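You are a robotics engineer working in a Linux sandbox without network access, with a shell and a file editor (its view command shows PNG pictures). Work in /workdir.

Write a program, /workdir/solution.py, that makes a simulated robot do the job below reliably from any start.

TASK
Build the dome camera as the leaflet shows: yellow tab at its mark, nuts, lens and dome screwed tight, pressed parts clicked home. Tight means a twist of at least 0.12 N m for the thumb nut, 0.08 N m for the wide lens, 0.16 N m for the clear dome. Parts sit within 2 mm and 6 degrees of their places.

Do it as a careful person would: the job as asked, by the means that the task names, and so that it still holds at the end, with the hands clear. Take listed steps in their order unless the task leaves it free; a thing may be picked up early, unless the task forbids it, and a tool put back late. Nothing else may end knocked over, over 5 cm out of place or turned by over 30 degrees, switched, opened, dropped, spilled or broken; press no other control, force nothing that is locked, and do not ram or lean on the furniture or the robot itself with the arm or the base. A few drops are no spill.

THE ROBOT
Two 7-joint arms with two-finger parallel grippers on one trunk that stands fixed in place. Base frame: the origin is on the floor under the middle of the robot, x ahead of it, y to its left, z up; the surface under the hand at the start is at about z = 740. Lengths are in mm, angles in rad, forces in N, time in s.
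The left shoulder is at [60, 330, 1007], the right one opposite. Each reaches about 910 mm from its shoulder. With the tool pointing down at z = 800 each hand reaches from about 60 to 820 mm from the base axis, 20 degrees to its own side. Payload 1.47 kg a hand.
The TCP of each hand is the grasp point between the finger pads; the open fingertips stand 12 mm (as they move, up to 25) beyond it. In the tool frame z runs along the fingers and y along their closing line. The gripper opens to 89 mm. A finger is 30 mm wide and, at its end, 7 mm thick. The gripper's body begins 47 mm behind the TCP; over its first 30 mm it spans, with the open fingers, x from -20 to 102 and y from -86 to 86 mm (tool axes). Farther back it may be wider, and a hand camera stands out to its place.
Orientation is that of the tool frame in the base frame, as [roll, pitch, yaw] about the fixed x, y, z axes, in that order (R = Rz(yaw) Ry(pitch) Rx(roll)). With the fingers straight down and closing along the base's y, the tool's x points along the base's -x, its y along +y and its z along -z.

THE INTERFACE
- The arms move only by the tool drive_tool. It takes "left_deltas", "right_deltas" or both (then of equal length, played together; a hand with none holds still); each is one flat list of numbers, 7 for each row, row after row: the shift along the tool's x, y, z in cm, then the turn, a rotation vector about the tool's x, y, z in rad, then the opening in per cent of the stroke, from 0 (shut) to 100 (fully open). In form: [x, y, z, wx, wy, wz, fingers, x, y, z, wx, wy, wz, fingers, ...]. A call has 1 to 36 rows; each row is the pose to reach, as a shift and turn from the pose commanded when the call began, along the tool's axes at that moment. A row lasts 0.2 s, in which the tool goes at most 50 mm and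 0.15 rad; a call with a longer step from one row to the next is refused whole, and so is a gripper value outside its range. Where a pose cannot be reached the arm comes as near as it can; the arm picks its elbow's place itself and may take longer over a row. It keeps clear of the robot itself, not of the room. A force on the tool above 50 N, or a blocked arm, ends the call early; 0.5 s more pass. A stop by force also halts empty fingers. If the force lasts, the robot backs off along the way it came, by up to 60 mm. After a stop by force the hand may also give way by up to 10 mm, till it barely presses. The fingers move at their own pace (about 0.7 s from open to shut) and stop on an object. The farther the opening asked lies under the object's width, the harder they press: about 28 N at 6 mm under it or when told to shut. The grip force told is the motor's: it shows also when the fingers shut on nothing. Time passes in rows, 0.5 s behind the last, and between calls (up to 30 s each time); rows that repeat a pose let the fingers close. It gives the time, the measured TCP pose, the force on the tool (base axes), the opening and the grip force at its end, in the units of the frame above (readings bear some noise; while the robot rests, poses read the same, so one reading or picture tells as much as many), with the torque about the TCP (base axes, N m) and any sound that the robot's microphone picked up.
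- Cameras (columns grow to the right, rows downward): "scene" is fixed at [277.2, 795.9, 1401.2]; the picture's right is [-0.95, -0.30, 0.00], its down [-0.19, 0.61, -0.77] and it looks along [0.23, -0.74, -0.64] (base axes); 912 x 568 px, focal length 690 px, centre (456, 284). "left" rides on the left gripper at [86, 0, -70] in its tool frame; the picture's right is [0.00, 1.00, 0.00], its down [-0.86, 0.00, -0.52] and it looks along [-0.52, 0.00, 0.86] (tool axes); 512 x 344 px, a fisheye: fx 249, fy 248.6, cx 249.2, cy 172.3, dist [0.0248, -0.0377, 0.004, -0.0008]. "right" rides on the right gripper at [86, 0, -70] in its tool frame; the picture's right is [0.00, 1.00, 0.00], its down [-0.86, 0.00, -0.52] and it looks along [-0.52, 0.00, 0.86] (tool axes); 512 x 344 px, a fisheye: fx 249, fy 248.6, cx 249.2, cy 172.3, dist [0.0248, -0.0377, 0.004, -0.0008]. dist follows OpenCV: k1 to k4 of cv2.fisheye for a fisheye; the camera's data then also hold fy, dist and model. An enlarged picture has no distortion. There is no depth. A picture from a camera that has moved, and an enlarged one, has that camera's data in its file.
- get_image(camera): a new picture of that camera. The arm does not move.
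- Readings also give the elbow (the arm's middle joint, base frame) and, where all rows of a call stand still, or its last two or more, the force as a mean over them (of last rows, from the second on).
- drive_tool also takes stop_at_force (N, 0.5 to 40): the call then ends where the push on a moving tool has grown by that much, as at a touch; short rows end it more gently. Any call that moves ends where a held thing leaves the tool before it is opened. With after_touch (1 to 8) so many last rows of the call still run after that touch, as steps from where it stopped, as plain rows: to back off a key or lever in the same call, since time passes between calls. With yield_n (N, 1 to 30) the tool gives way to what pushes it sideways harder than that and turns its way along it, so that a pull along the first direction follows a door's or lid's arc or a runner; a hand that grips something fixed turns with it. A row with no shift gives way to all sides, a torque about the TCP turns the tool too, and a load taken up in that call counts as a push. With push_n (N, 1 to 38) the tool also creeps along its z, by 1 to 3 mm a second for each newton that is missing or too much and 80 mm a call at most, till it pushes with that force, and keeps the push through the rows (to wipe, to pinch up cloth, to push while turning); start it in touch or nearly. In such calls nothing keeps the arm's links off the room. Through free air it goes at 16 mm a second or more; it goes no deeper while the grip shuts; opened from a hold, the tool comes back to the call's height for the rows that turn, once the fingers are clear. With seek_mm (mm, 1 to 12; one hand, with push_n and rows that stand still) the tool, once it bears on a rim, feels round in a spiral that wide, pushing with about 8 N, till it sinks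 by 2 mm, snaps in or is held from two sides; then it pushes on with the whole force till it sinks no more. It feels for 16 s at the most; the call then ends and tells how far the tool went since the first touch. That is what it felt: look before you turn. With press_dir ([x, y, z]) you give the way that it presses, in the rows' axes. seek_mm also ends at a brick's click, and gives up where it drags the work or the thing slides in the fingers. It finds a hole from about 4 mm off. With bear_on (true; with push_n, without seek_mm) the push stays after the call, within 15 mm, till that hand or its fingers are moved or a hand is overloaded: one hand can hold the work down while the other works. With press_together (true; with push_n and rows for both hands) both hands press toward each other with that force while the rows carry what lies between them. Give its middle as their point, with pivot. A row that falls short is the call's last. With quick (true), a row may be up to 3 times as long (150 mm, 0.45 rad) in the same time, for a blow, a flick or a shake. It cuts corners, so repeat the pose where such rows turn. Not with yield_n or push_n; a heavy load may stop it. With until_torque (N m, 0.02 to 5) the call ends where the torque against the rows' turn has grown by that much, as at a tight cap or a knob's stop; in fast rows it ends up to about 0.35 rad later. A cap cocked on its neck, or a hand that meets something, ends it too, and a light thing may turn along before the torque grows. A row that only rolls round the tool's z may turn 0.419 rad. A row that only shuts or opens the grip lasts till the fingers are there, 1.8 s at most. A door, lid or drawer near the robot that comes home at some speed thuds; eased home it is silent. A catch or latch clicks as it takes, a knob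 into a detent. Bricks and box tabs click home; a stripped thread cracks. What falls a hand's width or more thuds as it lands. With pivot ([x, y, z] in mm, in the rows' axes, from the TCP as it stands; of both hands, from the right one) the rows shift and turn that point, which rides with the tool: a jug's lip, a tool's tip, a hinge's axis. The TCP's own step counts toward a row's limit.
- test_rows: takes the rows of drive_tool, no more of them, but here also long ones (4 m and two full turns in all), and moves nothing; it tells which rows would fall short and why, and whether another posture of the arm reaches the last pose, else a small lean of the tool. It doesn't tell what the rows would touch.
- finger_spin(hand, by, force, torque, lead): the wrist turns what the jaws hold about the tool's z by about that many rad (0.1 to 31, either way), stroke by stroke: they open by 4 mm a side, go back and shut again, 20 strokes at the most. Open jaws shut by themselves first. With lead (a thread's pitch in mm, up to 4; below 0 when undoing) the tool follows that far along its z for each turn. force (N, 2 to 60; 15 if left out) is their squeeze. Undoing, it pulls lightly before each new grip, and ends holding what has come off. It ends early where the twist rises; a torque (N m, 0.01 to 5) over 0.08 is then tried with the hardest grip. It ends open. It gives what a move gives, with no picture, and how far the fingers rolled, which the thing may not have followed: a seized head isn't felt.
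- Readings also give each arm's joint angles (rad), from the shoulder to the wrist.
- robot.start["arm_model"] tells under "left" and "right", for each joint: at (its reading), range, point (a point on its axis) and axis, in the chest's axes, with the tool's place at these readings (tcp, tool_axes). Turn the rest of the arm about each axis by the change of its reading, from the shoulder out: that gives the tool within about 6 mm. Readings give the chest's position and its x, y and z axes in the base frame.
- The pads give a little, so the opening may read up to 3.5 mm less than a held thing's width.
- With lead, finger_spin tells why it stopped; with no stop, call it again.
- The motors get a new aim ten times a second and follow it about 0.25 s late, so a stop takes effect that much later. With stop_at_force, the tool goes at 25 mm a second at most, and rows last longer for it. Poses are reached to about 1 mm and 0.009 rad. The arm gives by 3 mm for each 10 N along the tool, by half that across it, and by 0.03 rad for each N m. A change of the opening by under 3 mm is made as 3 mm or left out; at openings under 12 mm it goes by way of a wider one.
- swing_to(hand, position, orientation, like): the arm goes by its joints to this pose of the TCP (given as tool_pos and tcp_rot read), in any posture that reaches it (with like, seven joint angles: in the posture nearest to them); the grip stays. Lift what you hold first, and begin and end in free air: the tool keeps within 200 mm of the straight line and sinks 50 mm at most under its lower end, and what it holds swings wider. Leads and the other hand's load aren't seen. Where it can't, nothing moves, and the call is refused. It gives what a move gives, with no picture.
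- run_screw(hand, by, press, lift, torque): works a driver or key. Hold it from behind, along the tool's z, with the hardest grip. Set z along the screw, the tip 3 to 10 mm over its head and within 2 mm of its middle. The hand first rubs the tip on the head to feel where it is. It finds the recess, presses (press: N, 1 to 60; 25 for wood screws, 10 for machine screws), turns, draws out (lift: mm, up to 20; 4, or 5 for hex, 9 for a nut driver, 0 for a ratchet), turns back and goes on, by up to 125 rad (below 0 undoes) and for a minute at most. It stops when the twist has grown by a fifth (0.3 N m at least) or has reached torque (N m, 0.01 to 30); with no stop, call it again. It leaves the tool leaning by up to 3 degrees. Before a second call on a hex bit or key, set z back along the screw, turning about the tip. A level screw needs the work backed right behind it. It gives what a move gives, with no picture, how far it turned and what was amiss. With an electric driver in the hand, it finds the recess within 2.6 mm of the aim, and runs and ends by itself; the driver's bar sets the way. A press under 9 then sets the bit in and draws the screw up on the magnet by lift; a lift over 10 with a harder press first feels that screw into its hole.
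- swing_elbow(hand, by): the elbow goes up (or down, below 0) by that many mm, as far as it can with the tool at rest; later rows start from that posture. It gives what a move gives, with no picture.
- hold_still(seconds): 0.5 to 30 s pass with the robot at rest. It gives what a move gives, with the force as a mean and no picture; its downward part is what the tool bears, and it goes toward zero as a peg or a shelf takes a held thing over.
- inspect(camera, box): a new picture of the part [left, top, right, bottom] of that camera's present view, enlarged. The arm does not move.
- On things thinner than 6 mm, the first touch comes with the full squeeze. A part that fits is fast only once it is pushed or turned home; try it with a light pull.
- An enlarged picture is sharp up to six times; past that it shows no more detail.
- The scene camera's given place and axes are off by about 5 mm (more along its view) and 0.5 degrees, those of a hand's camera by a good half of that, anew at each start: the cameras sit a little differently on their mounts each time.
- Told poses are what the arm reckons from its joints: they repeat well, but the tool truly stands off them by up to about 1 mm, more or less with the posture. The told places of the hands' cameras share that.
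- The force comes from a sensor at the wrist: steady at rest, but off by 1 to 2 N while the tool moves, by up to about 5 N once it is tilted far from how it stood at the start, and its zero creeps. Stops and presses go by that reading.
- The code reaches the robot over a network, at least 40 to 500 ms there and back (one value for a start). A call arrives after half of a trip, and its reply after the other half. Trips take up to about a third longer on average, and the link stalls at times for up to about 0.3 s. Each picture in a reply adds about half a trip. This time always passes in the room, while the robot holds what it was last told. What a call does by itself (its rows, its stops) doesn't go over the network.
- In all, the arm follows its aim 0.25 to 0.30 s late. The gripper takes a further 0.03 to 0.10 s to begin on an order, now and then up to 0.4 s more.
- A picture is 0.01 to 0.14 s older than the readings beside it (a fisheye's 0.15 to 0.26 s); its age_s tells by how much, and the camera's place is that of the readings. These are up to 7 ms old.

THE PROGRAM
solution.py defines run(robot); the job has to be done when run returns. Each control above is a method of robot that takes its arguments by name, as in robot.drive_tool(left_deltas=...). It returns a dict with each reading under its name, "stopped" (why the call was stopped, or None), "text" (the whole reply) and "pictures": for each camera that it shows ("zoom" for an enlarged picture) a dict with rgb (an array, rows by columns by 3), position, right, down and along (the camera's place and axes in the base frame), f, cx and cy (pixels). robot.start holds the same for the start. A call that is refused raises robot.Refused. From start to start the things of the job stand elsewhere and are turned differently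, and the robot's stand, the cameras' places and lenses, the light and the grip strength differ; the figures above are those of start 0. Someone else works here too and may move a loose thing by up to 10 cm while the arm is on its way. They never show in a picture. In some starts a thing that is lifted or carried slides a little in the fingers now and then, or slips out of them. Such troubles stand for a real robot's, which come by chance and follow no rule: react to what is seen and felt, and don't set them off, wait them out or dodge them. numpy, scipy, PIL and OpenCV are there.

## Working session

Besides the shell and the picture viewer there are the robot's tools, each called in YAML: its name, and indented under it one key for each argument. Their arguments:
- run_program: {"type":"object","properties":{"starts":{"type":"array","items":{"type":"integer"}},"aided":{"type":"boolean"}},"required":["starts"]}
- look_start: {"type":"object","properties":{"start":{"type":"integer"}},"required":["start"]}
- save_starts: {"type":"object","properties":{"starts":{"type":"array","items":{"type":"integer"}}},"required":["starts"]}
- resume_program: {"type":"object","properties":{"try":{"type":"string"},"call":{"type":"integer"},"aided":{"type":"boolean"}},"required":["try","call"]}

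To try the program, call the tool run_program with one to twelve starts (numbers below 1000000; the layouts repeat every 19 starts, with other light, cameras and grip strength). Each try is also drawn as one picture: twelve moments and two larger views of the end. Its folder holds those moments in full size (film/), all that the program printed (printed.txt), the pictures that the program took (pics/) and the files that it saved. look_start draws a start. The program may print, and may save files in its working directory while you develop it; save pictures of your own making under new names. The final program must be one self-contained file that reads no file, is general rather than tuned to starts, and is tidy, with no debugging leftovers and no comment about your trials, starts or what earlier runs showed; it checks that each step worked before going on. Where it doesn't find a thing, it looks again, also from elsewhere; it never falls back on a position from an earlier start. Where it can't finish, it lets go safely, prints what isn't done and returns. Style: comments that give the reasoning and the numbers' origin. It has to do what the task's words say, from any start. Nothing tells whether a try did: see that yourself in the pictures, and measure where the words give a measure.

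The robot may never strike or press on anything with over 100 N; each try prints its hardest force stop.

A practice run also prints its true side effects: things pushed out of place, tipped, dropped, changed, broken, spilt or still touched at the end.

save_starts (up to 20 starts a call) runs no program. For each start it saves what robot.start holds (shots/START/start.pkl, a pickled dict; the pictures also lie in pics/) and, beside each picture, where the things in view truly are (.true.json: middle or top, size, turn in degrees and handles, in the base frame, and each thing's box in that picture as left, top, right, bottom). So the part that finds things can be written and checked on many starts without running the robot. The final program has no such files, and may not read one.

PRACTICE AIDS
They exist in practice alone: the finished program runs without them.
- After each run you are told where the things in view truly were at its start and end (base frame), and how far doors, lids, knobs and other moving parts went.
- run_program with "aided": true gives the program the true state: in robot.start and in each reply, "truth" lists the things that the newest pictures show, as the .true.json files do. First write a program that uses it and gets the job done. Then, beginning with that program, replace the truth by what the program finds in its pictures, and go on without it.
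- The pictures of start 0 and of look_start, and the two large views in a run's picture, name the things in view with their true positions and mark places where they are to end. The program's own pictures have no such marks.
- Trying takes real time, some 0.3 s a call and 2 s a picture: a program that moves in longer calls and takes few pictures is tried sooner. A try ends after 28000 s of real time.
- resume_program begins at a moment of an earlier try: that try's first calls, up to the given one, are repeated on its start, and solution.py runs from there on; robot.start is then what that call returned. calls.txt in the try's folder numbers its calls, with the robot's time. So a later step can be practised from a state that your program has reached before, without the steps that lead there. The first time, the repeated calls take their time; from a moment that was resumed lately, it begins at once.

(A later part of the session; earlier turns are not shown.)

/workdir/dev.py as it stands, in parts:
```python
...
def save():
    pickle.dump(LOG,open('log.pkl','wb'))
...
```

```bash
cd /workdir && cat src/f_bench.py
```

```text
# ----------------------------------------------------------------------------------------------
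# How each part is held, where it goes and how it is fastened
# ----------------------------------------------------------------------------------------------
SPARE = 8.0  # the jaws open this much wider than a part
Grip = namedtuple("Grip", "width held toll")  # held: the part's pose in the tool frame


def grip_at(width, point, yaw=0.0, tilt=0.0, offset=0.0):
    """The grip that puts a point of the part between the fingertips, `offset` mm from their middle."""
    axes = tool_axes(yaw, tilt)
    held = Pose(point - axes @ (offset, 0, tip_depth(width)), axes).inverse()
    return Grip(width, held, (offset / 8) ** 2 + 10 * abs(tilt))


def grips_of(width, tips, yaws=(0.0,)):
    """Grips with the fingertips so high over a part's foot: off their middle near a wall, leaning to reach far."""
    ways = [(0, 0), *[(way * tilt, way * offset) for way in (1, -1)
                      for tilt, offset in ((0, 8), (0, 12), (0.2, 8), (0.35, 8))]]
    return [grip_at(width, max(tips, 1.5 + 7.5 * abs(tilt)) * UP, yaw, tilt, offset)
            for yaw in yaws for tilt, offset in ways]


def grips_of_fallen(kind, lean):
    """Grips with upright fingers on a small part that leans or lies. From the first, its foot juts out behind."""
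    radius, low, high = kind.sides[0]
    part, grips = Pose(axes=turn((0, lean, 0))), []
    dip = min(5.0, radius * math.sin(lean) + (low + high) / 2 * math.cos(lean) - 1.5)
    for offset in (-11, 0, 11):
        # Beside a wall the jaws may have to take a lying part by its ends or by two corners.
        for yaw in TURNS[::2 if lean > 1.4 else 12] + math.pi:
            across, along = abs(math.cos(yaw)), abs(math.sin(yaw))
            point = part.outer(((low + high) * across ** 2 + kind.height * along ** 2) / 2 * UP) - dip * UP
            # Over a rim they reach only the top 3.5 mm of a flank that stands, or half of an end.
            for rise in (0, 5.5) if high * math.cos(lean) > 10 or along > 0.99 else (0,):
                grip = grip_at(2 * radius * across + kind.height * along, point + rise * UP, yaw, 0, offset)
                grips.append(Grip(grip.width, grip.held * part, grip.toll + 20 * across * along + rise ** 2))
    return grips


ENDS = (-math.pi / 2, math.pi / 2)
GRIPS = {
    SLEEVE: grips_of(13, 2), BOARD: grips_of(32, 14, TURNS), NUT: grips_of(15, 2.5),
    FLAT_CARD: grips_of(21.7, 1.5, ENDS) + grips_of(13.9, 1.5, (0, math.pi)), CARD: grips_of(21.7, 7.5, ENDS),
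    CAPSULE: grips_of(14, 7), MICROPHONE: grips_of(11.8, 7), MODULE: grips_of(14, 11, ENDS),
    IR_RING: grips_of(25.6, 9.5), LENS: grips_of(30, 4.5), HOUSING: grips_of(54.3, 34.5), LINER: grips_of(53, 5),
    DOME: grips_of(59, 2),
    # The seal squashes, so one corner of the fingers takes it by the upper half of its wall.
    SEAL: [grip_at(2.4, np.array([0, y, 5.3]), 0, -math.pi / 4, -15.5) for y in (-17, 17)],
    # The base is wider than the jaws open: they take two of its studs, or later the board's column.
    BASE: [grip_at(apart(a, b) + 4.8, np.array([*np.add(a, b) / 2, 16.5]), heading(np.subtract(a, b)) + math.pi / 2)
           for a in STUDS for b in STUDS if a != b],
    DECK: [grip_at(32, 36 * UP, yaw) for yaw in TURNS],
}
# Taken at a slant of 55 degrees, the flat card can be tipped by 78 degrees, from where it falls on its edge.
TIPPING_GRIP = grip_at(21.7, np.array([0, -2.55, 1.3]), -math.pi / 2, math.radians(-55), -15.5)
TIPPED = Pose((0, 6.95, 0), turn((math.radians(-78), 0, 0))) * Pose((0, -6.95, 0))
STOOD = Pose.upright((0, 10.2, 0), math.pi)

# A push fit: the fingertips, so far apart, press on the part so high over its foot. A silent one has no catch.
Push = namedtuple("Push", "gap z silent", defaults=(False,))
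# How the other hand keeps the work from turning: its shut fingertips come from above, or else from the side, to a
# radius and a height, and bear on it with a lean and a force.
Hold = namedtuple("Hold", "radius z lean force sideways", defaults=(False,))
# A thread. The fingers turn it with their tips at height z and `offset` mm off its axis, by about `length` rad,
# till the twist reaches `snug`. They then tighten it to `tight`, a third or more over the task's figure, in steps
# of up to `pace` rad.
Thread = namedtuple("Thread", "width z offset length snug tight pace hold")
NUT_THREAD = Thread(15, 23.6, 9, 35, 0.06, 0.16, 0.35, Hold(29.5, 24.5, 0.52, 12))
# The lens would turn the infrared ring along, so that one is held, by the edge of its flange.
LENS_THREAD = Thread(30, 59, 0, 15, 0.05, 0.125, 0.3, Hold(22.4, 46.9, 0.79, 16, True))
DOME_THREAD = Thread(59, 44, 0, 16, 0.075, 0.23, 0.1, Hold(41, 39.5, 0.79, 18))
# Heights are those of the part's foot over the base's: it ends at `seat`, stands at `entry` if it misses its
# way in, and sinks to `rest` under a light push.
Step = namedtuple("Step", "kind seat entry rest fastening", defaults=(None,))
STEPS = [
    *[Step(SLEEVE, (*stud, 4.6), STUD_TOP, 9.5) for stud in STUDS],
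    Step(BOARD, (0, 0, 15), STUD_TOP, 15),
    *[Step(NUT, (*stud, 16.7), STUD_TOP, 22, NUT_THREAD) for stud in STUDS],
    Step(CARD, (0, -35.8, 16.7), 22, 17.3, Push(0, 14)),
    Step(CAPSULE, (*ORANGE_SOCKET, 17), 22, 17.5, Push(0, 12.8, True)),
    Step(MICROPHONE, (*WHITE_SOCKET, 17), 22, 17.5, Push(0, 13.5)),
    Step(MODULE, (0, 0, 41), 44.6, 41.7, Push(0, 20.2)),
    Step(IR_RING, (0, 0, 45), 62, 46, Push(28, 8)),
    Step(LENS, (0, 0, 53.5), 61, 56, LENS_THREAD),
    Step(SEAL, (0, 0, 53), 66, 60.5, Push(33, 9.5, True)),
    Step(HOUSING, (0, 0, 4), 10, 5, Push(58, 32)),
    Step(LINER, (0, 0, 41), 45, 42, Push(36, 23, True)),
    Step(DOME, (0, 0, 37), 46, 43, DOME_THREAD),
]


# ----------------------------------------------------------------------------------------------
# What stands where, and which grip has room
# ----------------------------------------------------------------------------------------------
Plan = namedtuple("Plan", "cost hand grip thing start goal")


class Bench:
    def __init__(self):
        self.ground, self.trays, self.leaflet, self.table = None, [], [], None
        self.loose, self.work = [], None
        self.fitted, self.finished = [], []  # the steps whose parts are on the work, and are also fastened
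        self.failures, self.drops = [], defaultdict(list)  # where a hand has failed to grip, and has lost each part

    @property
    def stage(self):
        kinds = [step.kind for step in self.fitted]
        return SHELL if HOUSING in kinds else DECK if BOARD in kinds else BASE

    def floor(self, point):
        in_tray = any(tray.distance(np.array([*point[:2], TRAY_FLOOR])) < -5 for tray in self.trays)
        return TRAY_FLOOR if in_tray else TABLE

    def wanted(self, kind):
        return kind.count - sum(step.kind is kind for step in self.fitted)

    def spare(self, kind):
        return [thing for thing in self.loose if thing.kind.part is kind]

    def learn(self, views, due):
        """Takes all places from a set of pictures; gives the kinds that are wanted but not found."""
        self.ground = ground = Ground(views)
        self.trays, self.leaflet, self.table = ground.trays(), ground.leaflet(), ground.table()
        counts = {kind: self.wanted(kind) for kind in [*PARTS, self.stage]}
        # The card lies flat until it is due.
        kinds = [kind for kind in [*PARTS, FLAT_CARD, self.stage] if kind is not CARD or due is CARD]
        kinds = [kind for kind in kinds if counts[kind.part]]
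        things = [thing for view in views for thing in Palette(view).things(kinds, self.floor)]
        # The leaflet's print and its corners can pass for parts.
        things = [thing for thing in things if all(slab.distance(thing.pose.at) > 15 for slab in self.leaflet)]
        things = choose([thing for thing in things if abs(thing.pose.at[1]) < BAY], counts)
        self.loose = [thing for thing in things if thing.kind is not self.stage]
        self.work = next((thing.pose for thing in things if thing.kind is self.stage), None)
        return [kind for kind in counts if sum(thing.kind.part is kind for thing in things) < counts[kind]]

    def strays(self):
        """Where something lies that the survey has not told for sure."""
        sure = [drum for thing in self.loose if thing.score > 0.5 for drum in thing.kind.drums(thing.pose)]
        slabs = [slab._replace(low=(-10, -1000, -1000), high=(1000,) * 3) for slab in self.leaflet]
        return self.ground.strays(self.table, [*sure, *slabs, Drum(self.work, self.stage.radius + 5, 0, 50)])

    def resting_places(self, step, place, reach):
        """The places near a given one on which a step's part may have come to rest: a row for each level there."""
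        spots = np.pad(disc(reach, 1.5) + place[:2], ((0, 0), (0, 1)))
        others = [thing.pose.at for thing in self.loose if thing.score > 0.5]
        others += [self.work.outer(fitted.seat) for fitted in self.fitted if any(fitted.seat[:2])]
        spots = [spot for spot in spots if all(apart(spot, other) > 8 for other in others)]
        beside = [spot for spot in spots if apart(spot, self.work.at) > self.stage.radius - 5]
        upon = [spot for spot in spots if apart(spot, self.work.at) < self.stage.radius]
        # It may also have fallen into its seat, or have stuck askew on its way down.
        seated = [spot for spot in spots if apart(spot, self.work.outer(step.seat)) < 12]
        rows = [(beside, z) for z in {self.floor(spot) for spot in beside[::7]}]
        rows += [(upon, self.work.at[2] + self.stage.zones[0][2])]
        rows += [(seated, self.work.at[2] + step.seat[2] + z) for z in (0, 5, 10)]
        return [np.array(row) + z * UP for row, z in rows if row]

    def forget(self, thing):
        self.loose = [other for other in self.loose if other is not thing]

    @contextlib.contextmanager
    def leaving_out(self, thing):
        loose = self.loose
        self.forget(thing)
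        yield
        self.loose = loose

    def work_shape(self):
        """The work's outline, with the small parts on it as things that hide some of it."""
        bulk = [(x + step.seat[0], y + step.seat[1], radius - 0.1, step.seat[2], step.seat[2] + top)
                for step in self.fitted if step.kind not in (BOARD, HOUSING) for radius, top, x, y in step.kind.body]
        # Once the nuts are down, they show best how the board is turned.
        nuts = [rim._replace(z=rim.z + step.seat[2], at=step.seat[:2]) for rim in NUT.shape.edges[:2]
                for step in self.finished if step.kind is NUT and self.stage is DECK]
        return Shape([*self.stage.shape.edges, *nuts], [*self.stage.shape.bulk, *bulk])

    def solids(self, without=None):
        """All that stands on the table, but for the leaflet and one thing."""
        solids = [wall for tray in self.trays for wall in tray_walls(tray)]
        solids += [drum for thing in self.loose if thing is not without for drum in thing.kind.drums(thing.pose)]
        if self.work and not (without and without.kind is self.stage):
            # The base is a bowl. Its rim and studs count as thicker, or they would pass between a finger's points.
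            foot, rim, *studs = BASE.drums(self.work)
            solids += [foot, rim._replace(radius=58, bore=50), *(stud._replace(radius=4.5) for stud in studs)]
            solids += [drum for step in self.fitted for drum in step.kind.drums(self.work * Pose(step.seat))]
        return solids

    def top_along(self, start, end, radius):
        """The height of the tallest thing within a radius of a straight way."""
        way = np.linspace(start, end, 40)
        tops = [max(map(self.floor, way))]
        for solid in self.solids():
            way[:, 2] = top = solid.pose.at[2] + np.ravel(solid.high)[-1]
            if solid.distance(way).min() < radius:
                tops.append(top)
        return max(tops)

    def off_leaflet(self, tool):
        """The pose, drawn back from the leaflet as far as the hand needs to turn round (its body is 135 mm long)."""
        for slab in self.leaflet:
            lack = 145 - slab.distance(tool.at + 47 * UP)
            if lack > 0:
                tool = tool.shifted(-lack / math.cos(LEAFLET_LEAN) * level(slab.pose.yaw))
        return tool

    def crowding(self, tools, gap, solids):
        """For each pose, how much the fingers lack of 6 mm of room, and the hand's body of 16 mm."""
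        fingers, body = hand_points(gap)
        points = np.array([tool.outer(np.r_[fingers, body]) for tool in tools])
        wanted = np.r_[np.full(len(fingers), 6.0), np.full(len(body), 16.0)]
        near = [solid for solid in solids if solid.distance(tools[0].at) < 220]
        return sum((np.maximum(wanted - solid.distance(points), 0).max(1) ** 2 for solid in [*near, *self.leaflet]),
                   np.zeros(len(tools)))

    def costs(self, hand, grip, poses, solids):
        """What speaks against holding a part at each of some poses, those that have failed before included."""
        tools = [pose * grip.held.inverse() for pose in poses]
        failed = [sum(side == hand.side and apart(tool.at, old.at) < 20 and abs(wrap(yaw_of(tool) - yaw_of(old))) < 0.5
                      for side, old in self.failures) for tool in tools]
        efforts = [hand.effort(tool) for tool in tools]
        return self.crowding(tools, grip.width + SPARE, solids) + efforts + 25 * np.array(failed)

    def plan(self, thing, goals, hands, grips):
        """The best hand and grip to take a thing to one of some poses."""
        # A round thing counts as turned any way, as long as the jaws close about level.
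        lean = thing.pose.lean
        turns = [0] if thing.kind.marks or (thing.kind.sides and lean > 0.01) else TURNS
        turns = [yaw for yaw in turns if abs(math.sin(lean) * math.sin(yaw)) < 0.2]
        starts = [thing.pose * Pose.upright((0, 0, 0), yaw) for yaw in turns]
        solids, plans = self.solids(thing), []
        for hand in hands:
            for grip in grips:
                first, second = (self.costs(hand, grip, poses, solids) for poses in (starts, goals))
                wrists = [[hand.wrist_at(pose * grip.held.inverse()) for pose in poses] for poses in (starts, goals)]
                # Of ways that are equally good, that with the least turning is the quickest.
                cost = first[:, None] + second + 0.3 * np.abs(np.subtract.outer(*wrists)) + grip.toll
                i, j = np.unravel_index(cost.argmin(), cost.shape)
                plans.append(Plan(cost[i, j], hand, grip, thing, starts[i], goals[j]))
        return min(plans, key=lambda plan: plan.cost)

    def unease(self, spots, thing, hands):
        """What speaks against places for a thing: too little room, the leaflet, or a bad reach for either hand."""
        points = spots * (1, 1, 0) + (TRAY_FLOOR + 1) * UP
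        room = np.min([solid.distance(points) for solid in self.solids(thing)]
                      + [[cv2.pointPolygonTest(self.table, (x, y), True) for x, y, _ in spots]], 0) - thing.kind.radius
        reaches = np.array([np.linalg.norm((spots - hand.shoulder)[:, :2], axis=1) for hand in hands])
        # A hand that leans in to hold the work cannot fold its arm any closer than 500 mm.
        nearest = 500 if thing.kind is self.stage else 0
        lacks = [(30 - room) / 3, 4 * (4 - room), *(reaches - 630) / 5, *(nearest - reaches) / 5,
                 *[(120 - slab.distance(points)) / 5 for slab in self.leaflet]]
        return (np.maximum(lacks, 0) ** 2).sum(0)

    def free_spots(self, thing, hands, within=math.inf):
        """Places for a thing that both hands reach, the best and then the nearest first."""
        spots = plane((350, 640), (-400, 401), TABLE, 10.0).reshape(-1, 3)
        ways = np.linalg.norm(spots - thing.pose.at, axis=1)
        order = np.argsort(self.unease(spots, thing, hands) + 0.01 * ways)
        return [np.array([*spot[:2], self.floor(spot)]) for spot in spots[order[ways[order] < within][:300]]]
```

```bash
cd /workdir && cat src/e_find.py
```

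```text
# ----------------------------------------------------------------------------------------------
# Finding the trays, the leaflet and the parts
# ----------------------------------------------------------------------------------------------
TABLE, TRAY_FLOOR, TRAY_RIM, TRAY_WALL = 740.0, 748.0, 757.0, 10.0
BAY = 600  # farther to the side lie the kits of other workplaces
LEAFLET_LEAN = math.radians(27)
TURNS = np.arange(24) * math.tau / 24
Thing = namedtuple("Thing", "kind pose score")


def tints_of(rgb):
    """A picture's colours as paints. The table and the trays show the local light, which is taken out."""
    logs = np.log(cv2.GaussianBlur(rgb, (0, 0), 0.7).astype(np.float32) + 12)
    tints = np.stack([logs[..., 0] - logs[..., 1], logs[..., 2] - logs[..., 1], logs.mean(-1)], -1)
    small = tints[::4, ::4]
    red = (small[..., 0] > 0.35) & (abs(small[..., 1]) < 0.25)
    blue = (small[..., 0] < -0.12) & (small[..., 1] > 0.08)
    weight = (red | blue).astype(np.float32)[..., None]
    light = (small - np.where(red[..., None], RED.tint, BLUE.tint)).astype(np.float32) * weight
    light = cv2.GaussianBlur(light, (0, 0), 12) / (cv2.GaussianBlur(weight, (0, 0), 12)[..., None] + 1e-3)
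    return tints - cv2.resize(light, tints.shape[1::-1])


def plane(x_range, y_range, z, pace=1.0):
    x, y = np.meshgrid(np.arange(*x_range, pace), np.arange(*y_range, pace), indexing="ij")
    return np.stack([x, y, np.full_like(x, z)], -1)


def ring_kernel(inner, outer):
    half = math.ceil(outer)
    radius = np.hypot(*np.mgrid[-half:half + 1, -half:half + 1])
    kernel = np.clip(np.minimum(radius - inner if inner else 1, outer - radius) + 0.5, 0, 1)
    return (kernel / kernel.sum()).astype(np.float32)


class Palette:
    """Tells how much places in a picture look like given paints."""

    def __init__(self, view):
        self.view, self.tints, self.maps = view.behind([]), tints_of(view.rgb), {}

    def likeness(self, points, paints):
        for paint in paints:
            if paint not in self.maps:
                self.maps[paint] = paint.likeness(self.tints)
        pixels = np.atleast_2d(self.view.project(points))
        pixels = pixels.reshape(len(pixels), -1, 2).astype(np.float32)
        found = [cv2.remap(self.maps[paint], pixels, None, cv2.INTER_LINEAR) for paint in paints]
        return np.max(found, 0).reshape(np.shape(points)[:-1])

    def merits(self, kind, poses):
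        """How well a part's marks show at each of some poses."""
        return np.mean([self.likeness(np.array([p.outer(points) for p in poses]), [paint]).mean(1)
                        for points, paint in kind.marks], 0)

    def turned(self, kind, pose):
        """The part turned to where its marks show best."""
        poses = [Pose.upright(pose.at, yaw) for yaw in np.radians(np.arange(0, 360, 2))]
        merits = self.merits(kind, poses)
        return poses[np.argmax(np.roll(merits, 2) + merits + np.roll(merits, -2))]

    def clear_around(self, kind, pose):
        """The share of bare ground in a band just outside the part's outline."""
        span = kind.radius + kind.height + 5
        cells = plane((-span, span), (-span, span), 0, span / 30).reshape(-1, 3) + pose.at
        inner, outer = (np.any([d.hides(self.view.eye, cells) for d in kind.drums(pose, m)], 0) for m in (1.2, 3.5))
        band = cells[outer & ~inner & self.view.sees(cells)]
        return self.likeness(band, GROUND).mean() if len(band) else 0.0

    def spots(self, kinds):
        """Places, between the table's and a tray's height, where a kind's rings of colour show."""
        middle = self.view.on_level(np.array(self.view.rgb.shape[1::-1]) / 2, TABLE)
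        cells = plane((-200, 200), (-200, 200), (TABLE + TRAY_FLOOR) / 2) + (*middle[:2], 0)
        seen = self.view.sees(cells).astype(np.float32)

        def share(inner, outer, z, paints):
            kernel = ring_kernel(inner, outer)
            shown = seen * self.view.holds(self.view.project(cells + z * UP))
            found, whole = (cv2.filter2D(a, -1, kernel, borderType=cv2.BORDER_CONSTANT)
                            for a in (shown * self.likeness(cells + z * UP, paints), shown))
            return np.maximum(found, 0) / np.maximum(whole, 0.8)

        for kind in kinds:
            # Seen at a slant, the part's flank reaches out by up to a third of its height.
            edge = kind.radius + 0.3 * kind.height + 1
            colours = np.prod([share(*zone) for zone in kind.zones], 0) ** (1 / len(kind.zones))
            score = colours * share(edge, edge + 3, kind.height / 2, GROUND)
            for _ in range(kind.count + 2):
                row, column = np.unravel_index(score.argmax(), score.shape)
                if score[row, column] < 0.33:
                    break
                yield kind, cells[row, column], colours[row, column]
                cv2.circle(score, (int(column), int(row)), int(1.8 * kind.radius), 0, -1)

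    def things(self, kinds, floor):
        """Candidates for these kinds, scored by their colours, their size and their outline."""
        view = self.view
        for kind, spot, score in self.spots(kinds):
            top = kind.zones[0][2] * UP
            pose = Pose(view.on_level(view.project(spot + top), floor(spot) + top[2]) - top)
            for _ in range(2 if kind.marks else 1):
                pose = self.turned(kind, pose) if kind.marks else pose
                pose = slide_onto(view, kind.shape, pose, 1.5 + 0.15 * kind.radius)
            fit = settle([(view, kind.shape)], pose, (3, 3, 0.3, 1e-3, 1e-3, 0.1 if kind.marks else 1e-3), (1.5, 0.8))
            if kind.marks:
                score *= min(1.0, 0.6 + self.merits(kind, [fit.pose])[0])
            yield Thing(kind, fit.pose, score * self.clear_around(kind, fit.pose) * math.sqrt(fit.support))


def choose(candidates, counts):
    """The best candidates that do not overlap, up to so many of each part. True ones score 0.3 to 0.95."""
    def votes(thing):
        """A wrong kind has a wrong height, so pictures from different sides disagree on its place."""
        agreeing = sorted(t.score for t in candidates if t.kind is thing.kind and apart(t.pose.at, thing.pose.at) < 3)
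        return thing.score + 0.5 * sum(agreeing[-3:-1])

    chosen = []
    for thing in sorted((t for t in candidates if t.score > 0.25), key=votes, reverse=True):
        part = thing.kind.part
        if (sum(t.kind.part is part for t in chosen) < counts[part]
                and all(apart(t.pose.at, thing.pose.at) > t.kind.radius + thing.kind.radius - 6 for t in chosen)):
            chosen.append(thing)
    return chosen


def ways_to_lie(part):
    """(kind, shape, yaw, lean) of the ways in which a part may have come to rest."""
    if part is CARD:
        return [(kind, kind.shape, yaw, 0.0) for kind in (CARD, FLAT_CARD) for yaw in TURNS]
    leans = (0.35, 0.7, 1.05, math.pi / 2) if part.sides else (0.1, 0.2, 0.35, 0.52, 0.7, 0.87)
    ways = [(0.0, 0.0), *[(yaw, lean) for lean in leans for yaw in TURNS[::1 if lean > 1.5 else 2]]]
    return [(part, part.round_shape, yaw, lean) for yaw, lean in ways]


def shade(views, kind, pose, z):
    """The darkest tone on a part's face at its foot (z = 0) or top, in the picture that looks most squarely at it."""
    view = max(views, key=lambda view: unit(pose.inner(view.eye))[2] * (1 if z else -1))
    points = np.array([circle(0, 0, z, share * kind.radius, 24) for share in (0.2, 0.4, 0.5, 0.6, 0.7)])
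    return np.percentile(view.colours(view.project(pose.outer(points))).mean(-1), 5)


def hunt(views, part, spots):
    """Finds a part, however it lies, in pictures from several sides. `spots` holds a row of places for each level.

    The pictures agree to a millimetre only, which would blur a small part's outline; so each may shift by that much.
    """
    def scores(shape, pose, middle, shifts, blur):
        return np.array([edge_score(view, outline(view, shape, pose),
                                    view.project(middle + shifts) - view.project(middle),
                                    max(1, round(blur * view.px_per_mm(middle)))) for view in views])

    near, guesses = np.pad(disc(1.2, 0.4), ((0, 0), (0, 1))), []
    for row in spots:
        for kind, shape, yaw, lean in ways_to_lie(part):
            pose = kind.resting(row.mean(0), yaw, lean)
            shifts = row - row.mean(0)
            pose = pose.shifted(shifts[scores(shape, pose, kind.middle(pose), shifts, 0.9).sum(0).argmax()])
            fine = scores(shape, pose, kind.middle(pose), near, 0.3)
            guesses.append((fine.max(1).mean(), kind, shape, pose.shifted(near[fine.argmax(1)].mean(0)), row[0, 2]))
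    found = []
    for _, kind, shape, pose, z in sorted(guesses, key=lambda guess: -guess[0])[:12]:
        pose = settle([(view, shape) for view in views], pose, (3, 3, 3, 0.2, 0.2, 0.2), (1.4, 1, 0.8)).pose
        fits = [settle([(view, shape)], pose, (1, 1, 1, 1e-3, 1e-3, 1e-3)) for view in views]
        # Grain and print give faint edges anywhere, so their strength counts as well as their share of the outline.
        proofs = [(fit.support, matches(view, shape, [fit.pose])[0]) for view, fit in zip(views, fits)]
        found.append((np.mean(proofs, 0).min(), kind, pose, z))
    score, kind, pose, z = max(found, key=lambda fit: fit[0])
    # A plain cylinder fits either way round, but the top is the darker end.
    if len(kind.sides) == 1 and pose.lean > 1.2 and shade(views, kind, pose, kind.height) > shade(views, kind, pose, 0):
        pose = pose * Pose(kind.sides[0][2] * UP, DOWN)
    upright = pose.lean < 2 / kind.radius or part is CARD
    yaw, lean = (pose.yaw, 0.0) if upright else (heading(pose.axes[:, 2]), pose.lean)
    rested = kind.resting(np.array([*kind.middle(pose)[:2], z]), yaw, lean)
    # The fitted height is good to 2 mm, so it counts only where the part is perched on something.
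    rise = kind.middle(pose)[2] - kind.middle(rested)[2]
    return Thing(kind, rested.shifted(rise * UP) if abs(rise) > 2.5 else rested, score)


class Ground:
    """Where a set of pictures shows the bare trays and the bare table."""

    def __init__(self, views):
        self.views, self.masks = views, []
        for view in views:
            tints = tints_of(view.rgb)
            self.masks.append({paint: (paint.likeness(tints) > 0.5).astype(np.uint8) for paint in GROUND})

    def shows(self, cells, paint):
        found = np.zeros(cells.shape[:2], bool)
        for view, masks in zip(self.views, self.masks):
            found |= cv2.remap(masks[paint], view.project(cells).astype(np.float32), None, cv2.INTER_NEAREST) > 0
        return found

    @staticmethod
    def patches(mask, cells, least_area, width):
        """The points of each large patch in a mask, less its holes and all that is narrower than `width`."""
        pace = np.linalg.norm(cells[1, 0] - cells[0, 0])
        mask = mask.astype(np.uint8)
        cv2.drawContours(mask, cv2.findContours(mask, cv2.RETR_EXTERNAL, cv2.CHAIN_APPROX_SIMPLE)[0], -1, 1, -1)
        mask = cv2.morphologyEx(mask, cv2.MORPH_OPEN, np.ones((int(width / pace) | 1,) * 2, np.uint8))
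        count, labels = cv2.connectedComponents(mask)
        return [cells[labels == i] for i in range(1, count) if (labels == i).sum() * pace ** 2 > least_area]

    def trays(self):
        """A tray is red in some picture, and none shows the table through its rim or its foot."""
        cells = plane((200, 900), (-700, 700), TRAY_RIM, 2.0)
        mask = self.shows(cells, RED) & ~self.shows(cells, BLUE) & ~self.shows(cells - (TRAY_RIM - TABLE) * UP, BLUE)
        trays = []
        for points in self.patches(mask, cells, 150 ** 2, 60):
            middle, size, angle = cv2.minAreaRect(points[:, :2].astype(np.float32))
            half = np.array(size) / 2
            trays.append(Box(Pose.upright((*middle, 0), math.radians(angle)), (*-half, TABLE), (*half, TRAY_RIM)))
        return trays

    def leaflet(self):
        """The leaflet, as a slab that leans back from the straight front edge of a wide patch of paper."""
        cells = plane((550, 950), (-600, 600), TABLE, 2.0)
        seen = np.any([view.sees(cells) for view in self.views], 0)
        for points in self.patches(seen & ~self.shows(cells, RED) & ~self.shows(cells, BLUE), cells, 250 * 20, 16):
            ys = np.unique(points[:, 1])
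            xs = np.array([points[points[:, 1] == y, 0].min() for y in ys])
            lines = [np.polyfit(ys[[i, i + 60]], xs[[i, i + 60]], 1) for i in range(0, len(ys) - 60, 5)]
            edge = max((np.flatnonzero(np.abs(np.polyval(line, ys) - xs) < 4) for line in lines), key=len, default=[])
            if len(edge) > 100:
                slope, x = np.polyfit(ys[edge], xs[edge], 1)
                foot = Pose.upright((x, 0, TABLE), -math.atan(slope)) * Pose((0, 0, 0), turn((0, LEAFLET_LEAN, 0)))
                return [Box(foot, (0, ys[edge[0]] - 15, 0), (150, ys[edge[-1]] + 15, 320))]
        return []

    def strays(self, table, solids):
        """The middles of the patches on the table that are neither bare ground nor a known solid."""
        cells = plane((200, 900), (-BAY, BAY), TRAY_FLOOR + 2, 2.0)
        mask = np.any([view.sees(cells) for view in self.views], 0) & ~self.shows(cells, RED) & ~self.shows(cells, BLUE)
        points = cells[mask]
        mask[mask] = ((np.min([solid.distance(points) for solid in solids], 0) > 7)
                      & [cv2.pointPolygonTest(table, (x, y), True) > 5 for x, y, _ in points])
        return [points.mean(0) for points in self.patches(mask, cells, 50, 4)]

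    def table(self):
        """The outline of the table, as far as it is in the pictures."""
        cells = plane((150, 950), (-750, 750), TABLE, 5.0)
        patches = self.patches(self.shows(cells, RED) | self.shows(cells, BLUE), cells, 150 ** 2, 25)
        if not patches:
            raise Trouble("the table is not to be seen")
        return cv2.convexHull(np.concatenate(patches)[:, :2].astype(np.float32))


def tray_walls(tray):
    for axis in (0, 1):
        for end in (tray.low[axis], tray.high[axis] - TRAY_WALL):
            low, high = list(tray.low), list(tray.high)
            low[axis], high[axis] = end, end + TRAY_WALL
            yield Box(tray.pose, low, high)
```

```bash
cd /workdir && cat src/c_shapes.py; cat t61.py; cat t30.py
```

```text
# ----------------------------------------------------------------------------------------------
# The kit. Sizes in mm, measured in enlarged pictures of the parts; z counts from a part's foot.
# ----------------------------------------------------------------------------------------------
class Paint(namedtuple("Paint", "tint spread")):
    """A colour as the logarithms of red over green, of blue over green and of the brightness."""

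    def likeness(self, tints):
        return 1 / (1 + (((tints - np.float32(self.tint)) / np.float32(self.spread)) ** 2).sum(-1) ** 2)


# Read from pictures of the bench. The table's and the trays' paints take in their shadows too.
RED = Paint((0.59, -0.06, 4.92), (0.22, 0.2, 1.2))
BLUE = Paint((-0.28, 0.2, 4.68), (0.14, 0.13, 0.9))
WHITE = Paint((-0.02, 0.02, 5.35), (0.16, 0.16, 0.55))
CREAM = Paint((0.02, -0.08, 5.35), (0.16, 0.12, 0.35))
GREY = Paint((0.0, 0.04, 4.7), (0.22, 0.14, 0.45))
SLATE = Paint((-0.01, 0.03, 4.3), (0.2, 0.14, 0.35))
BLACK = Paint((0.05, 0.03, 3.85), (0.4, 0.18, 0.6))
CLEAR = Paint((0.08, 0.02, 4.95), (0.25, 0.13, 0.4))
GOLD = Paint((0.21, -0.8, 4.9), (0.2, 0.42, 0.7))
ORANGE = Paint((0.57, -0.5, 4.85), (0.25, 0.25, 0.6))
GREEN = Paint((-0.26, -0.16, 4.5), (0.24, 0.2, 0.8))
ROYAL = Paint((-0.32, 0.48, 4.8), (0.25, 0.2, 0.6))
GROUND = (RED, BLUE)


def rectangle(x, y, half_x, half_y):
    return [(x - half_x, y - half_y), (x + half_x, y - half_y), (x + half_x, y + half_y), (x - half_x, y + half_y)]


def arc(radius, degrees):
    return [radius * level(angle)[:2] for angle in np.radians(degrees)]


def circle(x, y, z, radius, count=16):
    return np.array([(x, y, z) + radius * level(a) for a in np.arange(count) * math.tau / count])


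def patch(x, y, z, half_x, half_y):
    return np.array([(x + half_x * u, y + half_y * v, z) for u in (-1, -0.5, 0, 0.5, 1) for v in (-1, 0, 1)])


class Kind:
    """A kind of part in one of its postures, with what tells it from the others.

    body: (radius, top) or (radius, top, x, y) drums that take in the whole part.
    zones: (inner radius, outer radius, z, paints) of rings on its upper side.
    marks: (points, paint) of patches that show which way it is turned.
    sides: (radius, low, high) of the cylinders of a part that can topple, the widest first.
    part: the same part in the posture in which it is built in, if this is another one.
    """

    def __init__(self, name, shape, body, zones, marks=(), sides=(), count=1, part=None):
        self.name, self.shape, self.zones, self.marks, self.sides, self.count = name, shape, zones, marks, sides, count
        self.body = [(*drum, 0, 0)[:4] for drum in body]
        self.radius = max(radius + math.hypot(x, y) for radius, _, x, y in self.body)
        self.height = max(drum[1] for drum in self.body)
        self.part = part or self

    def drums(self, pose, margin=0.0):
        return [Drum(pose * Pose((x, y, 0)), radius + margin, -margin, top + margin) for radius, top, x, y in self.body]

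    def middle(self, pose):
        return pose.outer(self.height / 2 * UP)

    def resting(self, point, yaw, lean):
        """The pose in which the part rests on a point's level, its middle over that point, leaning toward `yaw`."""
        axes = turn(yaw * UP) @ turn((0, lean, 0))
        rise = self.radius * math.sin(lean) + self.height / 2 * math.cos(lean)
        return Pose(point + rise * UP - self.height / 2 * axes[:, 2], axes)

    @property
    def round_shape(self):
        """The edges that stay as they are when the part turns about its axis."""
        edges = [edge for radius, low, high in self.sides for edge in
                 (Rim(radius - 0.2, low + 0.1), Rim(radius - 0.2, high - 0.1), Flanks(radius, low + 1, high - 1))]
        if edges:
            return Shape(edges, [(0, 0, *side) for side in self.sides])
        return self.shape._replace(edges=[e for e in self.shape.edges if not isinstance(e, Line) and not any(e.at)])


NEAR, FAR = (-80, 80), (110, 250)
STUDS = [(0.0, 37.5), (-29.55, -23.1), (29.55, -23.1)]
STUD_TOP = 24.5
WHITE_SOCKET, ORANGE_SOCKET, SLOT = (-31.2, 16.9), (31.2, 16.9), (0, -35.5)
# The board's glare can pass for its white socket, so the black slot and the yellow mark count too.
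BOARD_MARKS = [(circle(*ORANGE_SOCKET, 7, 8.4), ORANGE), (circle(*WHITE_SOCKET, 7, 7.4), WHITE),
               (patch(*SLOT, 7, 12, 5.4)[np.arange(15) % 3 != 1], BLACK),
               (np.array([(x, y, 29.6) for x, y in arc(14.5, (190, 195, 200, 205, 210))]), GOLD)]

BASE = Kind(
    "base",
    Shape([Rim(55.46, 3.3, NEAR, -1), Rim(51.8, 9.85, (130, 230), -1), Rim(50.22, 9.7, (125, 235), 1),
           *polygon([(0, -46.3), (-6.1, -35.8), (6.1, -35.8)], 3.5),
           *[Rim(1.57, STUD_TOP, at=s) for s in STUDS], *[Flanks(2.4, 16, 23, at=s) for s in STUDS]]),
    [(56, 4), (52, 10), *[(2.4, STUD_TOP, *s) for s in STUDS]],
    [(0, 30, 3.5, [WHITE]), (30, 55, 3.5, [WHITE, GREY])], [(circle(0, -39.3, 3.5, 2), ORANGE)])
SLEEVE = Kind(
    "spacer sleeve", Shape([Rim(6.41, 10.35), Rim(2.84, 9.7, FAR, 1), Rim(6.58, -0.1, (-60, 60))]),
    [(6.5, 10.5)], [(3.8, 5.4, 10.4, [CREAM]), (0, 1.6, 9, [GREY, SLATE, BLACK, *GROUND])],
    sides=[(6.5, 0, 10.4)], count=3)
BOARD = Kind(
    "board",
    Shape([Rim(47.37, 1.72), *[Rim(3.07, 1.93, at=s) for s in STUDS], Rim(15.85, 29.57, FAR), Rim(13.17, 25.8, FAR, -1),
           Rim(8.35, 6.97, FAR, -1, WHITE_SOCKET), Rim(9.17, 6.95, FAR, 0, ORANGE_SOCKET)], [(0, 0, 16.5, 1.6, 25)]),
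    [(47.5, 2), (16, 29.6), (8.4, 7, *WHITE_SOCKET), (9.2, 7, *ORANGE_SOCKET),
     *[(6, 7, x, SLOT[1]) for x in (-8, 0, 8)]],
    [(24, 45, 1.7, [GREEN]), (0, 11, 26, [WHITE])], BOARD_MARKS)
NUT = Kind(
    "thumb nut", Shape([Rim(2.9, 11.2, sign=1), Rim(7.5, 10.85, FAR), Rim(7.8, 3.0, (-60, 60))]),
    [(7.6, 11.5)], [(4, 6.8, 11.5, [GOLD])], sides=[(7.5, 3.3, 11.3), (4.9, 0, 3.3)], count=3)
# The card has a label on each face. It is built in on its edge and comes lying flat, with that edge to +y.
CARD = Kind(
    "radio card",
    Shape([*polygon(rectangle(0, 0, 10.85, 2.8), 13.1),
           *[Line((-6, y, z), (6, y, z), (0, 0, out), -1) for y in (-3.3, 3.3) for z, out in ((5.3, -1), (11.2, 1))],
           *[Line((-8, 3 * s, -0.4), (8, 3 * s, -0.4), (0, s, 0)) for s in (-1, 1)]],
          [(x, 0, 3.1, 0, 12.9) for x in (-7.5, -3.75, 0, 3.75, 7.5)]),
    [(4.5, 14, x, 0) for x in (-7.5, 0, 7.5)], [(0, 2.5, 13.8, [ROYAL])],
    [(patch(0, 0, 13.8, 9, 1.2), ROYAL), (patch(0, 0, 0, 6, 1.5)[:, [0, 2, 1]] + (0, -3.3, 9), WHITE)])
FLAT_CARD = Kind(
    "radio card",
    Shape([*polygon(rectangle(0, -2.04, 7.87, 2.91), 6.6, -1), *polygon(rectangle(0, -0.1, 10.85, 6.78), 6.1),
           *polygon(rectangle(0, 0, 10.85, 6.97), 0.3)], [(-4, 0, 6.6, 0, 6), (4, 0, 6.6, 0, 6)]),
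    [(8.5, 6.6, x, 0) for x in (-4.4, 4.4)], [(0, 8, 6.5, [WHITE, ROYAL])],
    [(patch(0, -2, 6.6, 6, 1.5), WHITE), (patch(0, 4, 6.3, 8, 1.2), ROYAL)], part=CARD)
CAPSULE = Kind(
    "drying capsule",
    Shape([Rim(6.82, 12.6, FAR), Rim(6.83, 12.45, NEAR, -1), Rim(7.2, 0.25, (-60, 60)), Flanks(6.9, 3, 11)]),
    [(7, 13)], [(0, 6, 12.6, [ORANGE])], sides=[(7, 0, 12.8)])
MICROPHONE = Kind(
    "microphone", Shape([Rim(4.53, 13.43, sign=1), Rim(5.39, 13.26, FAR), Rim(5.94, 0.26, (-60, 60))]),
    [(5.9, 13.5)], [(0, 2.2, 13.4, [SLATE]), (2.2, 3.4, 13.4, [SLATE]), (4.6, 5.6, 13.4, [WHITE, GREY])],
    sides=[(5.9, 0, 13.4)])
MODULE = Kind(
    "night module",
    Shape([Rim(12.55, 0, (-50, 50)), Rim(12.47, 7.96, NEAR, 1), Rim(5.36, 19.93, at=(0, 5)),
           Rim(5.9, 19.9, FAR, at=(0, 5)), Rim(6.8, 19, (125, 235), 1, (0, -3.7)),
           *[Line((6.95 * s, -3, 18.8), (6.95 * s, 3, 18.8), (s, 0, 0)) for s in (-1, 1)],
           *polygon([*arc(12, (186.3, 200, 213.6)), *arc(13.75, (213.6, 200, 186.3))], 8.63)],
          [(0, -3, 7, 9, 18.5), (0, 3, 7, 9, 18.5)]),
    [(12.5, 8), (7, 19, 0, -3), (7, 20, 0, 3.5)], [(0, 10, 9, [BLACK, SLATE])],
    [(np.array([(x, y, 8.6) for x, y in arc(12.9, (190, 195, 200, 205, 210))]), GOLD)], sides=[(12.5, 0, 8)])
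IR_RING = Kind(
    "infrared ring",
    Shape([Rim(22.36, 1.38, (-110, 110)), Rim(16.53, 0.95, NEAR, 1), Rim(16.94, 7.92, NEAR), Rim(11.4, 14.77, NEAR),
           Rim(12.72, 13.73, FAR)], [(0, 0, 13, 0, 13)]),
    [(22.4, 3), (17, 8), (13, 15)], [(12, 15.5, 9, [BLACK, SLATE]), (18, 21.8, 1.5, [GREY, WHITE])])
LENS = Kind(
    "wide lens",
    Shape([Rim(14.8, 11.1, FAR, 1), Rim(14.98, -0.2, (-60, 60), 1), Rim(11.39, 12.45), Flanks(14.92, 1, 10, 1)]),
    [(15, 13)], [(0, 11, 11, [BLACK]), (11, 14, 11, [BLACK])])
SEAL = Kind(
    "light seal", Shape([Rim(18.31, 9.34), Rim(15.46, 9.17), Rim(18.4, -0.25, NEAR, 1)]),
    [(18.4, 10)], [(15.8, 18, 9.4, [GREY, SLATE]), (0, 10, 5, GROUND)])
HOUSING = Kind(
    "housing", Shape([Rim(55.54, 0, (-35, 35)), Rim(55.52, 25.48, (-120, 120)), Rim(25.13, 39.97, (-60, 60), 1)]),
    [(55.5, 26), (42, 30), (27.2, 41)], [(31, 53, 28, [WHITE]), (0, 15, 41, [BLACK, *GROUND])])
LINER = Kind(
    "dome liner", Shape([Rim(19.49, 22.36), Rim(26.22, 0.5, (-50, 50), 1), Rim(20.96, 23.0, (140, 220), 1)]),
    [(26.5, 14), (23, 24)], [(21, 24.5, 18, [BLACK, SLATE]), (0, 8, 12, [BLACK, *GROUND])])
DOME = Kind(
    "clear dome", Shape([Rim(29.59, 0, NEAR), Rim(27.38, 9.08), Rim(29.34, 9.0, FAR)]),
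    [(29.6, 9), (27.5, 32), (20, 46)], [(27.6, 29.2, 8, [CLEAR]), (10, 22, 9, GROUND)])
PARTS = [SLEEVE, BOARD, NUT, CARD, CAPSULE, MICROPHONE, MODULE, IR_RING, LENS, SEAL, HOUSING, LINER, DOME]

# The work as it looks with the board on (15 mm up) and with the housing on (4 mm up).
DECK = Kind(
    "base with its board",
    Shape([Rim(55.46, 3.3, (-60, 60), -1), Rim(47.37, 16.72), Rim(15.85, 44.57, FAR),
           Rim(8.35, 21.97, FAR, -1, WHITE_SOCKET), Rim(9.17, 21.95, FAR, 0, ORANGE_SOCKET),
           *polygon(rectangle(*SLOT, 13.35, 5.95), 22), *polygon(rectangle(*SLOT, 11.95, 4.7), 22, 1)],
          [(0, 0, 16.5, 16.6, 40)]),
    [(56, 4), (52, 10), (47.5, 17), (16, 44.6)], [(26, 45, 16.7, [GREEN]), (50, 55, 6, [WHITE, GREY])],
    [(points + 15 * UP, paint) for points, paint in BOARD_MARKS[:3]])
SHELL = Kind(
    "base with its housing",
    Shape([Rim(55.54, 4, (-35, 35)), Rim(55.52, 29.48, (-120, 120)), Rim(25.13, 43.97, (-60, 60), 1)]),
    [(55.5, 30), (42, 34), (27.2, 45)], [(31, 53, 32, [WHITE])])


from lib import *
import time
def test(run,s,ns,work,place,reach,step,fitted):
    b=Bench(); b.work=work; b.fitted=fitted
    views=[getview(run,s,n) for n in ns]; t0=time.process_time()
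    spots=b.resting_places(step,np.array(place),reach)
    t=hunt(views,step.kind,spots); print(run,s,[(round(r[0,2]),len(r)) for r in spots],'->',t.kind.middle(t.pose),t.pose.at,'lean %.2f score %.2f cpu %.0f'%(t.pose.lean,t.score,time.process_time()-t0))
    return b,t
w90=Pose.upright((599.3,2,740),math.radians(-88.7)); w91=Pose.upright((559,-50.5,740),0)
for d in (90,91): print([l[:150] for l in open(f'runs/047_start{d}/trace.txt') if 'INSERT' in l or 'DO ' in l][:8])
b,t=test('047',90,[295,297,302,304],w90,w90.at,56,STEPS[2],STEPS[:2])
test('047',90,[409,411,417,419],w90,(731,100,740),12,STEPS[2],STEPS[:2])
b,t=test('047',91,[207,212,214,219],w91,w91.at,56,STEPS[2],STEPS[:2])
from lib import *
import sys
run,s=sys.argv[1],int(sys.argv[2]); ns=[int(a) for a in sys.argv[3:]]
ims=[]
for n in ns:
    v=getview(run,s,n); im=(255*(v.rgb/255.)**0.8).astype(np.uint8); ims.append(cv2.resize(im,(560,int(560*im.shape[0]/im.shape[1]))))
h=max(i.shape[0] for i in ims); ims=[np.pad(i,((0,h-i.shape[0]),(0,0),(0,0))) for i in ims]
Image.fromarray(np.concatenate(ims,1)).save('tmp/a.png')
```

```bash
cd /workdir && python3 t30.py 050 97 1184 1186 1191 1193 && cp tmp/a.png tmp/a1.png && python3 t30.py 050 97 1203 1205 1208 1210 && cp tmp/a.png tmp/a2.png && python3 -c "
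from PIL import Image
import numpy as np
a=np.array(Image.open('tmp/a1.png'));b=np.array(Image.open('tmp/a2.png'))
Image.fromarray(np.concatenate([a,b],0)).save('tmp/a.png')"; sed -n 1660,1750p runs/050_start97/trace.txt | cut -c1-170 | grep -v "drive\|GO " | head -50; ls runs/050_start97 
```

```text
1090 2139.3      . R 2 [ 511.  -273.4  826.9] y1.31 l0.00 w2.00 s0.04 g62.5/0 [ 0.3 -1.  -0.4]   
1090 2139.3      LOWER [ 510.57 -273.34  803.93] y-105.0 5
1091 2141.1       . R 6 [ 510.  -273.5  803.9] y1.32 l0.01 w2.02 s0.07 g62.5/0 [ 0.3 -1.  -0.4] stop_=4  
1091 2141.1      = lower -0.028
1092 2142.8      . R 1 [ 510.2 -273.5  804.2] y1.32 l0.01 w2.01 s0.06 g53.3/28 [ 0.5 -1.1 -0.4]   
1093 2147.2   . R 23 [505.6  34.7 876. ] y1.83 l0.00 w2.14 s0.14 g0.0/7 [ 0.2 -1.2 -0.6]  STOP row 19: the held thing left the tool 
1093 2147.2   TROUBLE do the right hand was stopped on its way: stopped in row 19 (right hand): the held thing left the tool; the commanded pose is now the measured one
1093 2147.2  WITHDRAW
1094 2148.0   . R 1 [505.7  34.5 875.9] y1.83 l0.00 w2.14 s0.14 g0.0/23 [ 0.3 -1.  -0.5]   
1095 2149.6   . R 5 [505.4  34.6 921. ] y1.83 l0.00 w2.12 s0.12 g0.0/23 [ 0.3 -1.2 -0.4]   
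1096 2153.1   . R 14 [ 380.8 -379.8  980.9] y1.84 l0.00 w1.17 s0.02 g0.0/23 [ 0.5 -1.2 -0.3]   
1096 2153.1  SURVEY housing
1097 2158.7   . L 23 [346.1 179.8 965. ] y1.11 l0.00 w-1.41 s0.14 g88.7/0 [ 0.5  1.3 -0.4]   
1098 2161.7   . L 12 [336.2 120.6 960. ] y0.00 l0.00 w-2.33 s0.16 g88.7/0 [ 0.5  1.4 -0.7]   
1100 2163.6   . L 6 [486.  120.1 959.8] y0.02 l0.01 w-2.69 s-0.02 g88.7/0 [ 0.7  1.3 -0.4]   
1102 2165.2   . SWING left [ 1.04  0.04 -0.59  2.03  0.03  1.09 -2.69] -> [ 0.41  0.03  0.04  2.03  0.    1.09 -2.67] want [ 0.46  0.03  0.    2.03  0.01  1.09 -2.67] [0.
1103 2167.0   . L 6 [650.5 119.5 958.7] y0.35 l0.00 w-2.46 s-0.00 g88.7/0 [ 0.7  1.2 -0.4]   
1104 2169.0   . L 7 [649.5 119.9 960.6] y0.00 l0.00 w-2.79 s0.00 g88.7/0 [ 0.5  0.9 -0.4]   
1106 2171.7   . L 10 [650.4 420.5 959.2] y1.09 l0.01 w-2.28 s-0.08 g88.7/0 [ 0.7  1.5 -0.2]   
1107 2173.8   . L 8 [650.3 420.1 959.8] y0.37 l0.00 w-2.96 s-0.05 g88.7/0 [ 0.8  1.4 -0.4]   
1108 2175.0   . L 3 [650.3 419.6 959.8] y0.34 l0.00 w-3.00 s-0.04 g88.7/0 [ 0.8  1.6 -0.7]   
1110 2177.1   . L 7 [485.3 419.8 961.2] y0.94 l0.00 w-2.39 s0.02 g88.7/0 [ 1.1  1.  -0.5]   
1111 2179.5   . L 9 [486.3 420.  959.5] y0.36 l0.00 w-2.96 s0.02 g88.7/0 [ 0.9  1.3 -0.6]   
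1113 2181.6   . L 7 [335.8 420.1 960.4] y0.93 l0.00 w-2.41 s0.12 g88.7/0 [ 0.9  1.5 -0.2]   
1114 2183.8   . L 8 [335.9 420.  960.2] y0.47 l0.00 w-2.81 s0.18 g88.7/0 [ 0.5  1.4 -0.3]   
1116 2186.7   . L 11 [380.1 379.9 979.4] y1.43 l0.01 w-1.85 s0.01 g88.7/0 [ 0.6  1.4 -0.5]   
1117 2192.6   . R 23 [ 349.6 -199.1  966.9] y-1.54 l0.00 w-1.07 s0.11 g88.7/0 [ 0.1 -1.2 -0.7]   
1118 2196.3   . R 16 [ 335.8 -120.1  960. ] y-0.00 l0.01 w-2.33 s0.16 g88.7/0 [ 0.3 -1.2 -0.7]   
1120 2198.2   . R 6 [ 486.8 -120.2  959.4] y-0.02 l0.01 w-2.68 s-0.02 g88.7/0 [ 0.2 -1.1 -0.5]   
1122 2199.8   . SWING right [ 1.02  0.04 -0.56  2.02  0.02  1.09 -2.68] -> [ 0.64  0.03 -0.18  2.03  0.01  1.09 -2.67] want [ 0.46  0.03 -0.    2.02 -0.    1.09 -2.66] [-
1123 2201.8   . R 6 [ 650.4 -120.5  959.6] y-0.35 l0.00 w-2.52 s-0.06 g88.7/0 [ 0.1 -1.  -0.5]   
1124 2203.8   . R 7 [ 650.2 -120.   960.4] y0.00 l0.00 w-2.84 s-0.04 g88.7/0 [ 0.1 -1.1 -0.5]   
1126 2206.7   . R 11 [ 649.8 -419.8  959.3] y-1.14 l0.00 w-2.29 s-0.14 g88.7/0 [ 0.1 -1.  -0.5]   
1127 2208.9   . R 8 [ 650.4 -420.4  959.9] y-0.43 l0.01 w-2.96 s-0.09 g88.7/0 [ 0.3 -0.9 -0.7]   
1128 2210.1   . R 3 [ 649.9 -419.2  959.5] y-0.39 l0.01 w-3.00 s-0.10 g88.7/0 [ 0.3 -1.2 -0.7]   
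1130 2212.3   . R 7 [ 486.  -420.5  960.4] y-0.99 l0.01 w-2.31 s0.05 g88.7/0 [ 0.4 -1.2 -0.5]   
1131 2214.7   . R 9 [ 485.8 -420.   960.4] y-0.36 l0.00 w-2.95 s0.04 g88.7/0 [ 0.3 -0.9 -0.6]   
1133 2216.6   . R 6 [ 335.8 -420.4  959.2] y-0.91 l0.00 w-2.33 s0.21 g88.7/0 [ 0.2 -1.  -0.7]   
1134 2218.8   . R 8 [ 336.4 -419.1  960.6] y-0.46 l0.00 w-2.72 s0.27 g88.7/0 [-0.1 -1.1 -0.6]   
1135 2218.8   LEARN 12 missing ['housing', 'base with its board'] work None leaflet [(np.float64(639.0), 0.0)] trays 2
1135 2218.8      liner[ 359. -284.]0.75 dome[ 544. -143.]0.59
1136 2231.7   . SWING right [ 0.19 -0.7  -0.43  2.61 -0.29  1.2  -2.72] -> [-0.32 -0.63  0.01  2.62  0.01  1.16 -3.  ] want [-0.31 -0.63 -0.    2.61  0.    1.16 -2.99] [ 
1137 2234.5   . R 11 [ 379.9 -380.   979.8] y-1.39 l0.00 w-2.04 s-0.14 g88.7/0 [-0.1 -0.8 -0.7]   
1138 2237.3   . L 11 [399.6  19.9 960.5] y0.19 l0.00 w-2.22 s-0.01 g88.7/0 [ 0.4  1.7 -0.5]   
1139 2239.1   . L 6 [399.6  20.2 960.5] y-0.01 l0.00 w-2.41 s-0.01 g88.7/0 [ 0.9  1.3 -0.5]   
1141 2241.1   . L 6 [570.4  20.6 959.5] y0.17 l0.00 w-2.36 s0.07 g88.7/0 [ 0.9  1.7 -0.5]   
1142 2242.9   . L 6 [569.8  20.  959.7] y0.01 l0.00 w-2.51 s0.08 g88.7/0 [ 0.7  1.5 -0.5]   
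1144 2245.4   . L 8 [570.3 270.3 960. ] y0.74 l0.00 w-2.27 s0.01 g88.7/0 [ 0.8  1.9 -0.8]   
1145 2248.0   . L 10 [570.5 270.  960. ] y0.03 l0.00 w-2.97 s0.02 g88.7/0 [ 0.6  1.4 -0.6]   
1147 2250.9   . L 11 [569.7 520.2 959.7] y1.28 l0.01 w-2.24 s-0.02 g88.7/0 [ 0.5  1.6 -0.6]   
calls.txt
film
film.png
hunts.pkl
pics
printed.txt
solution.py
trace.txt
views.jsonl
```

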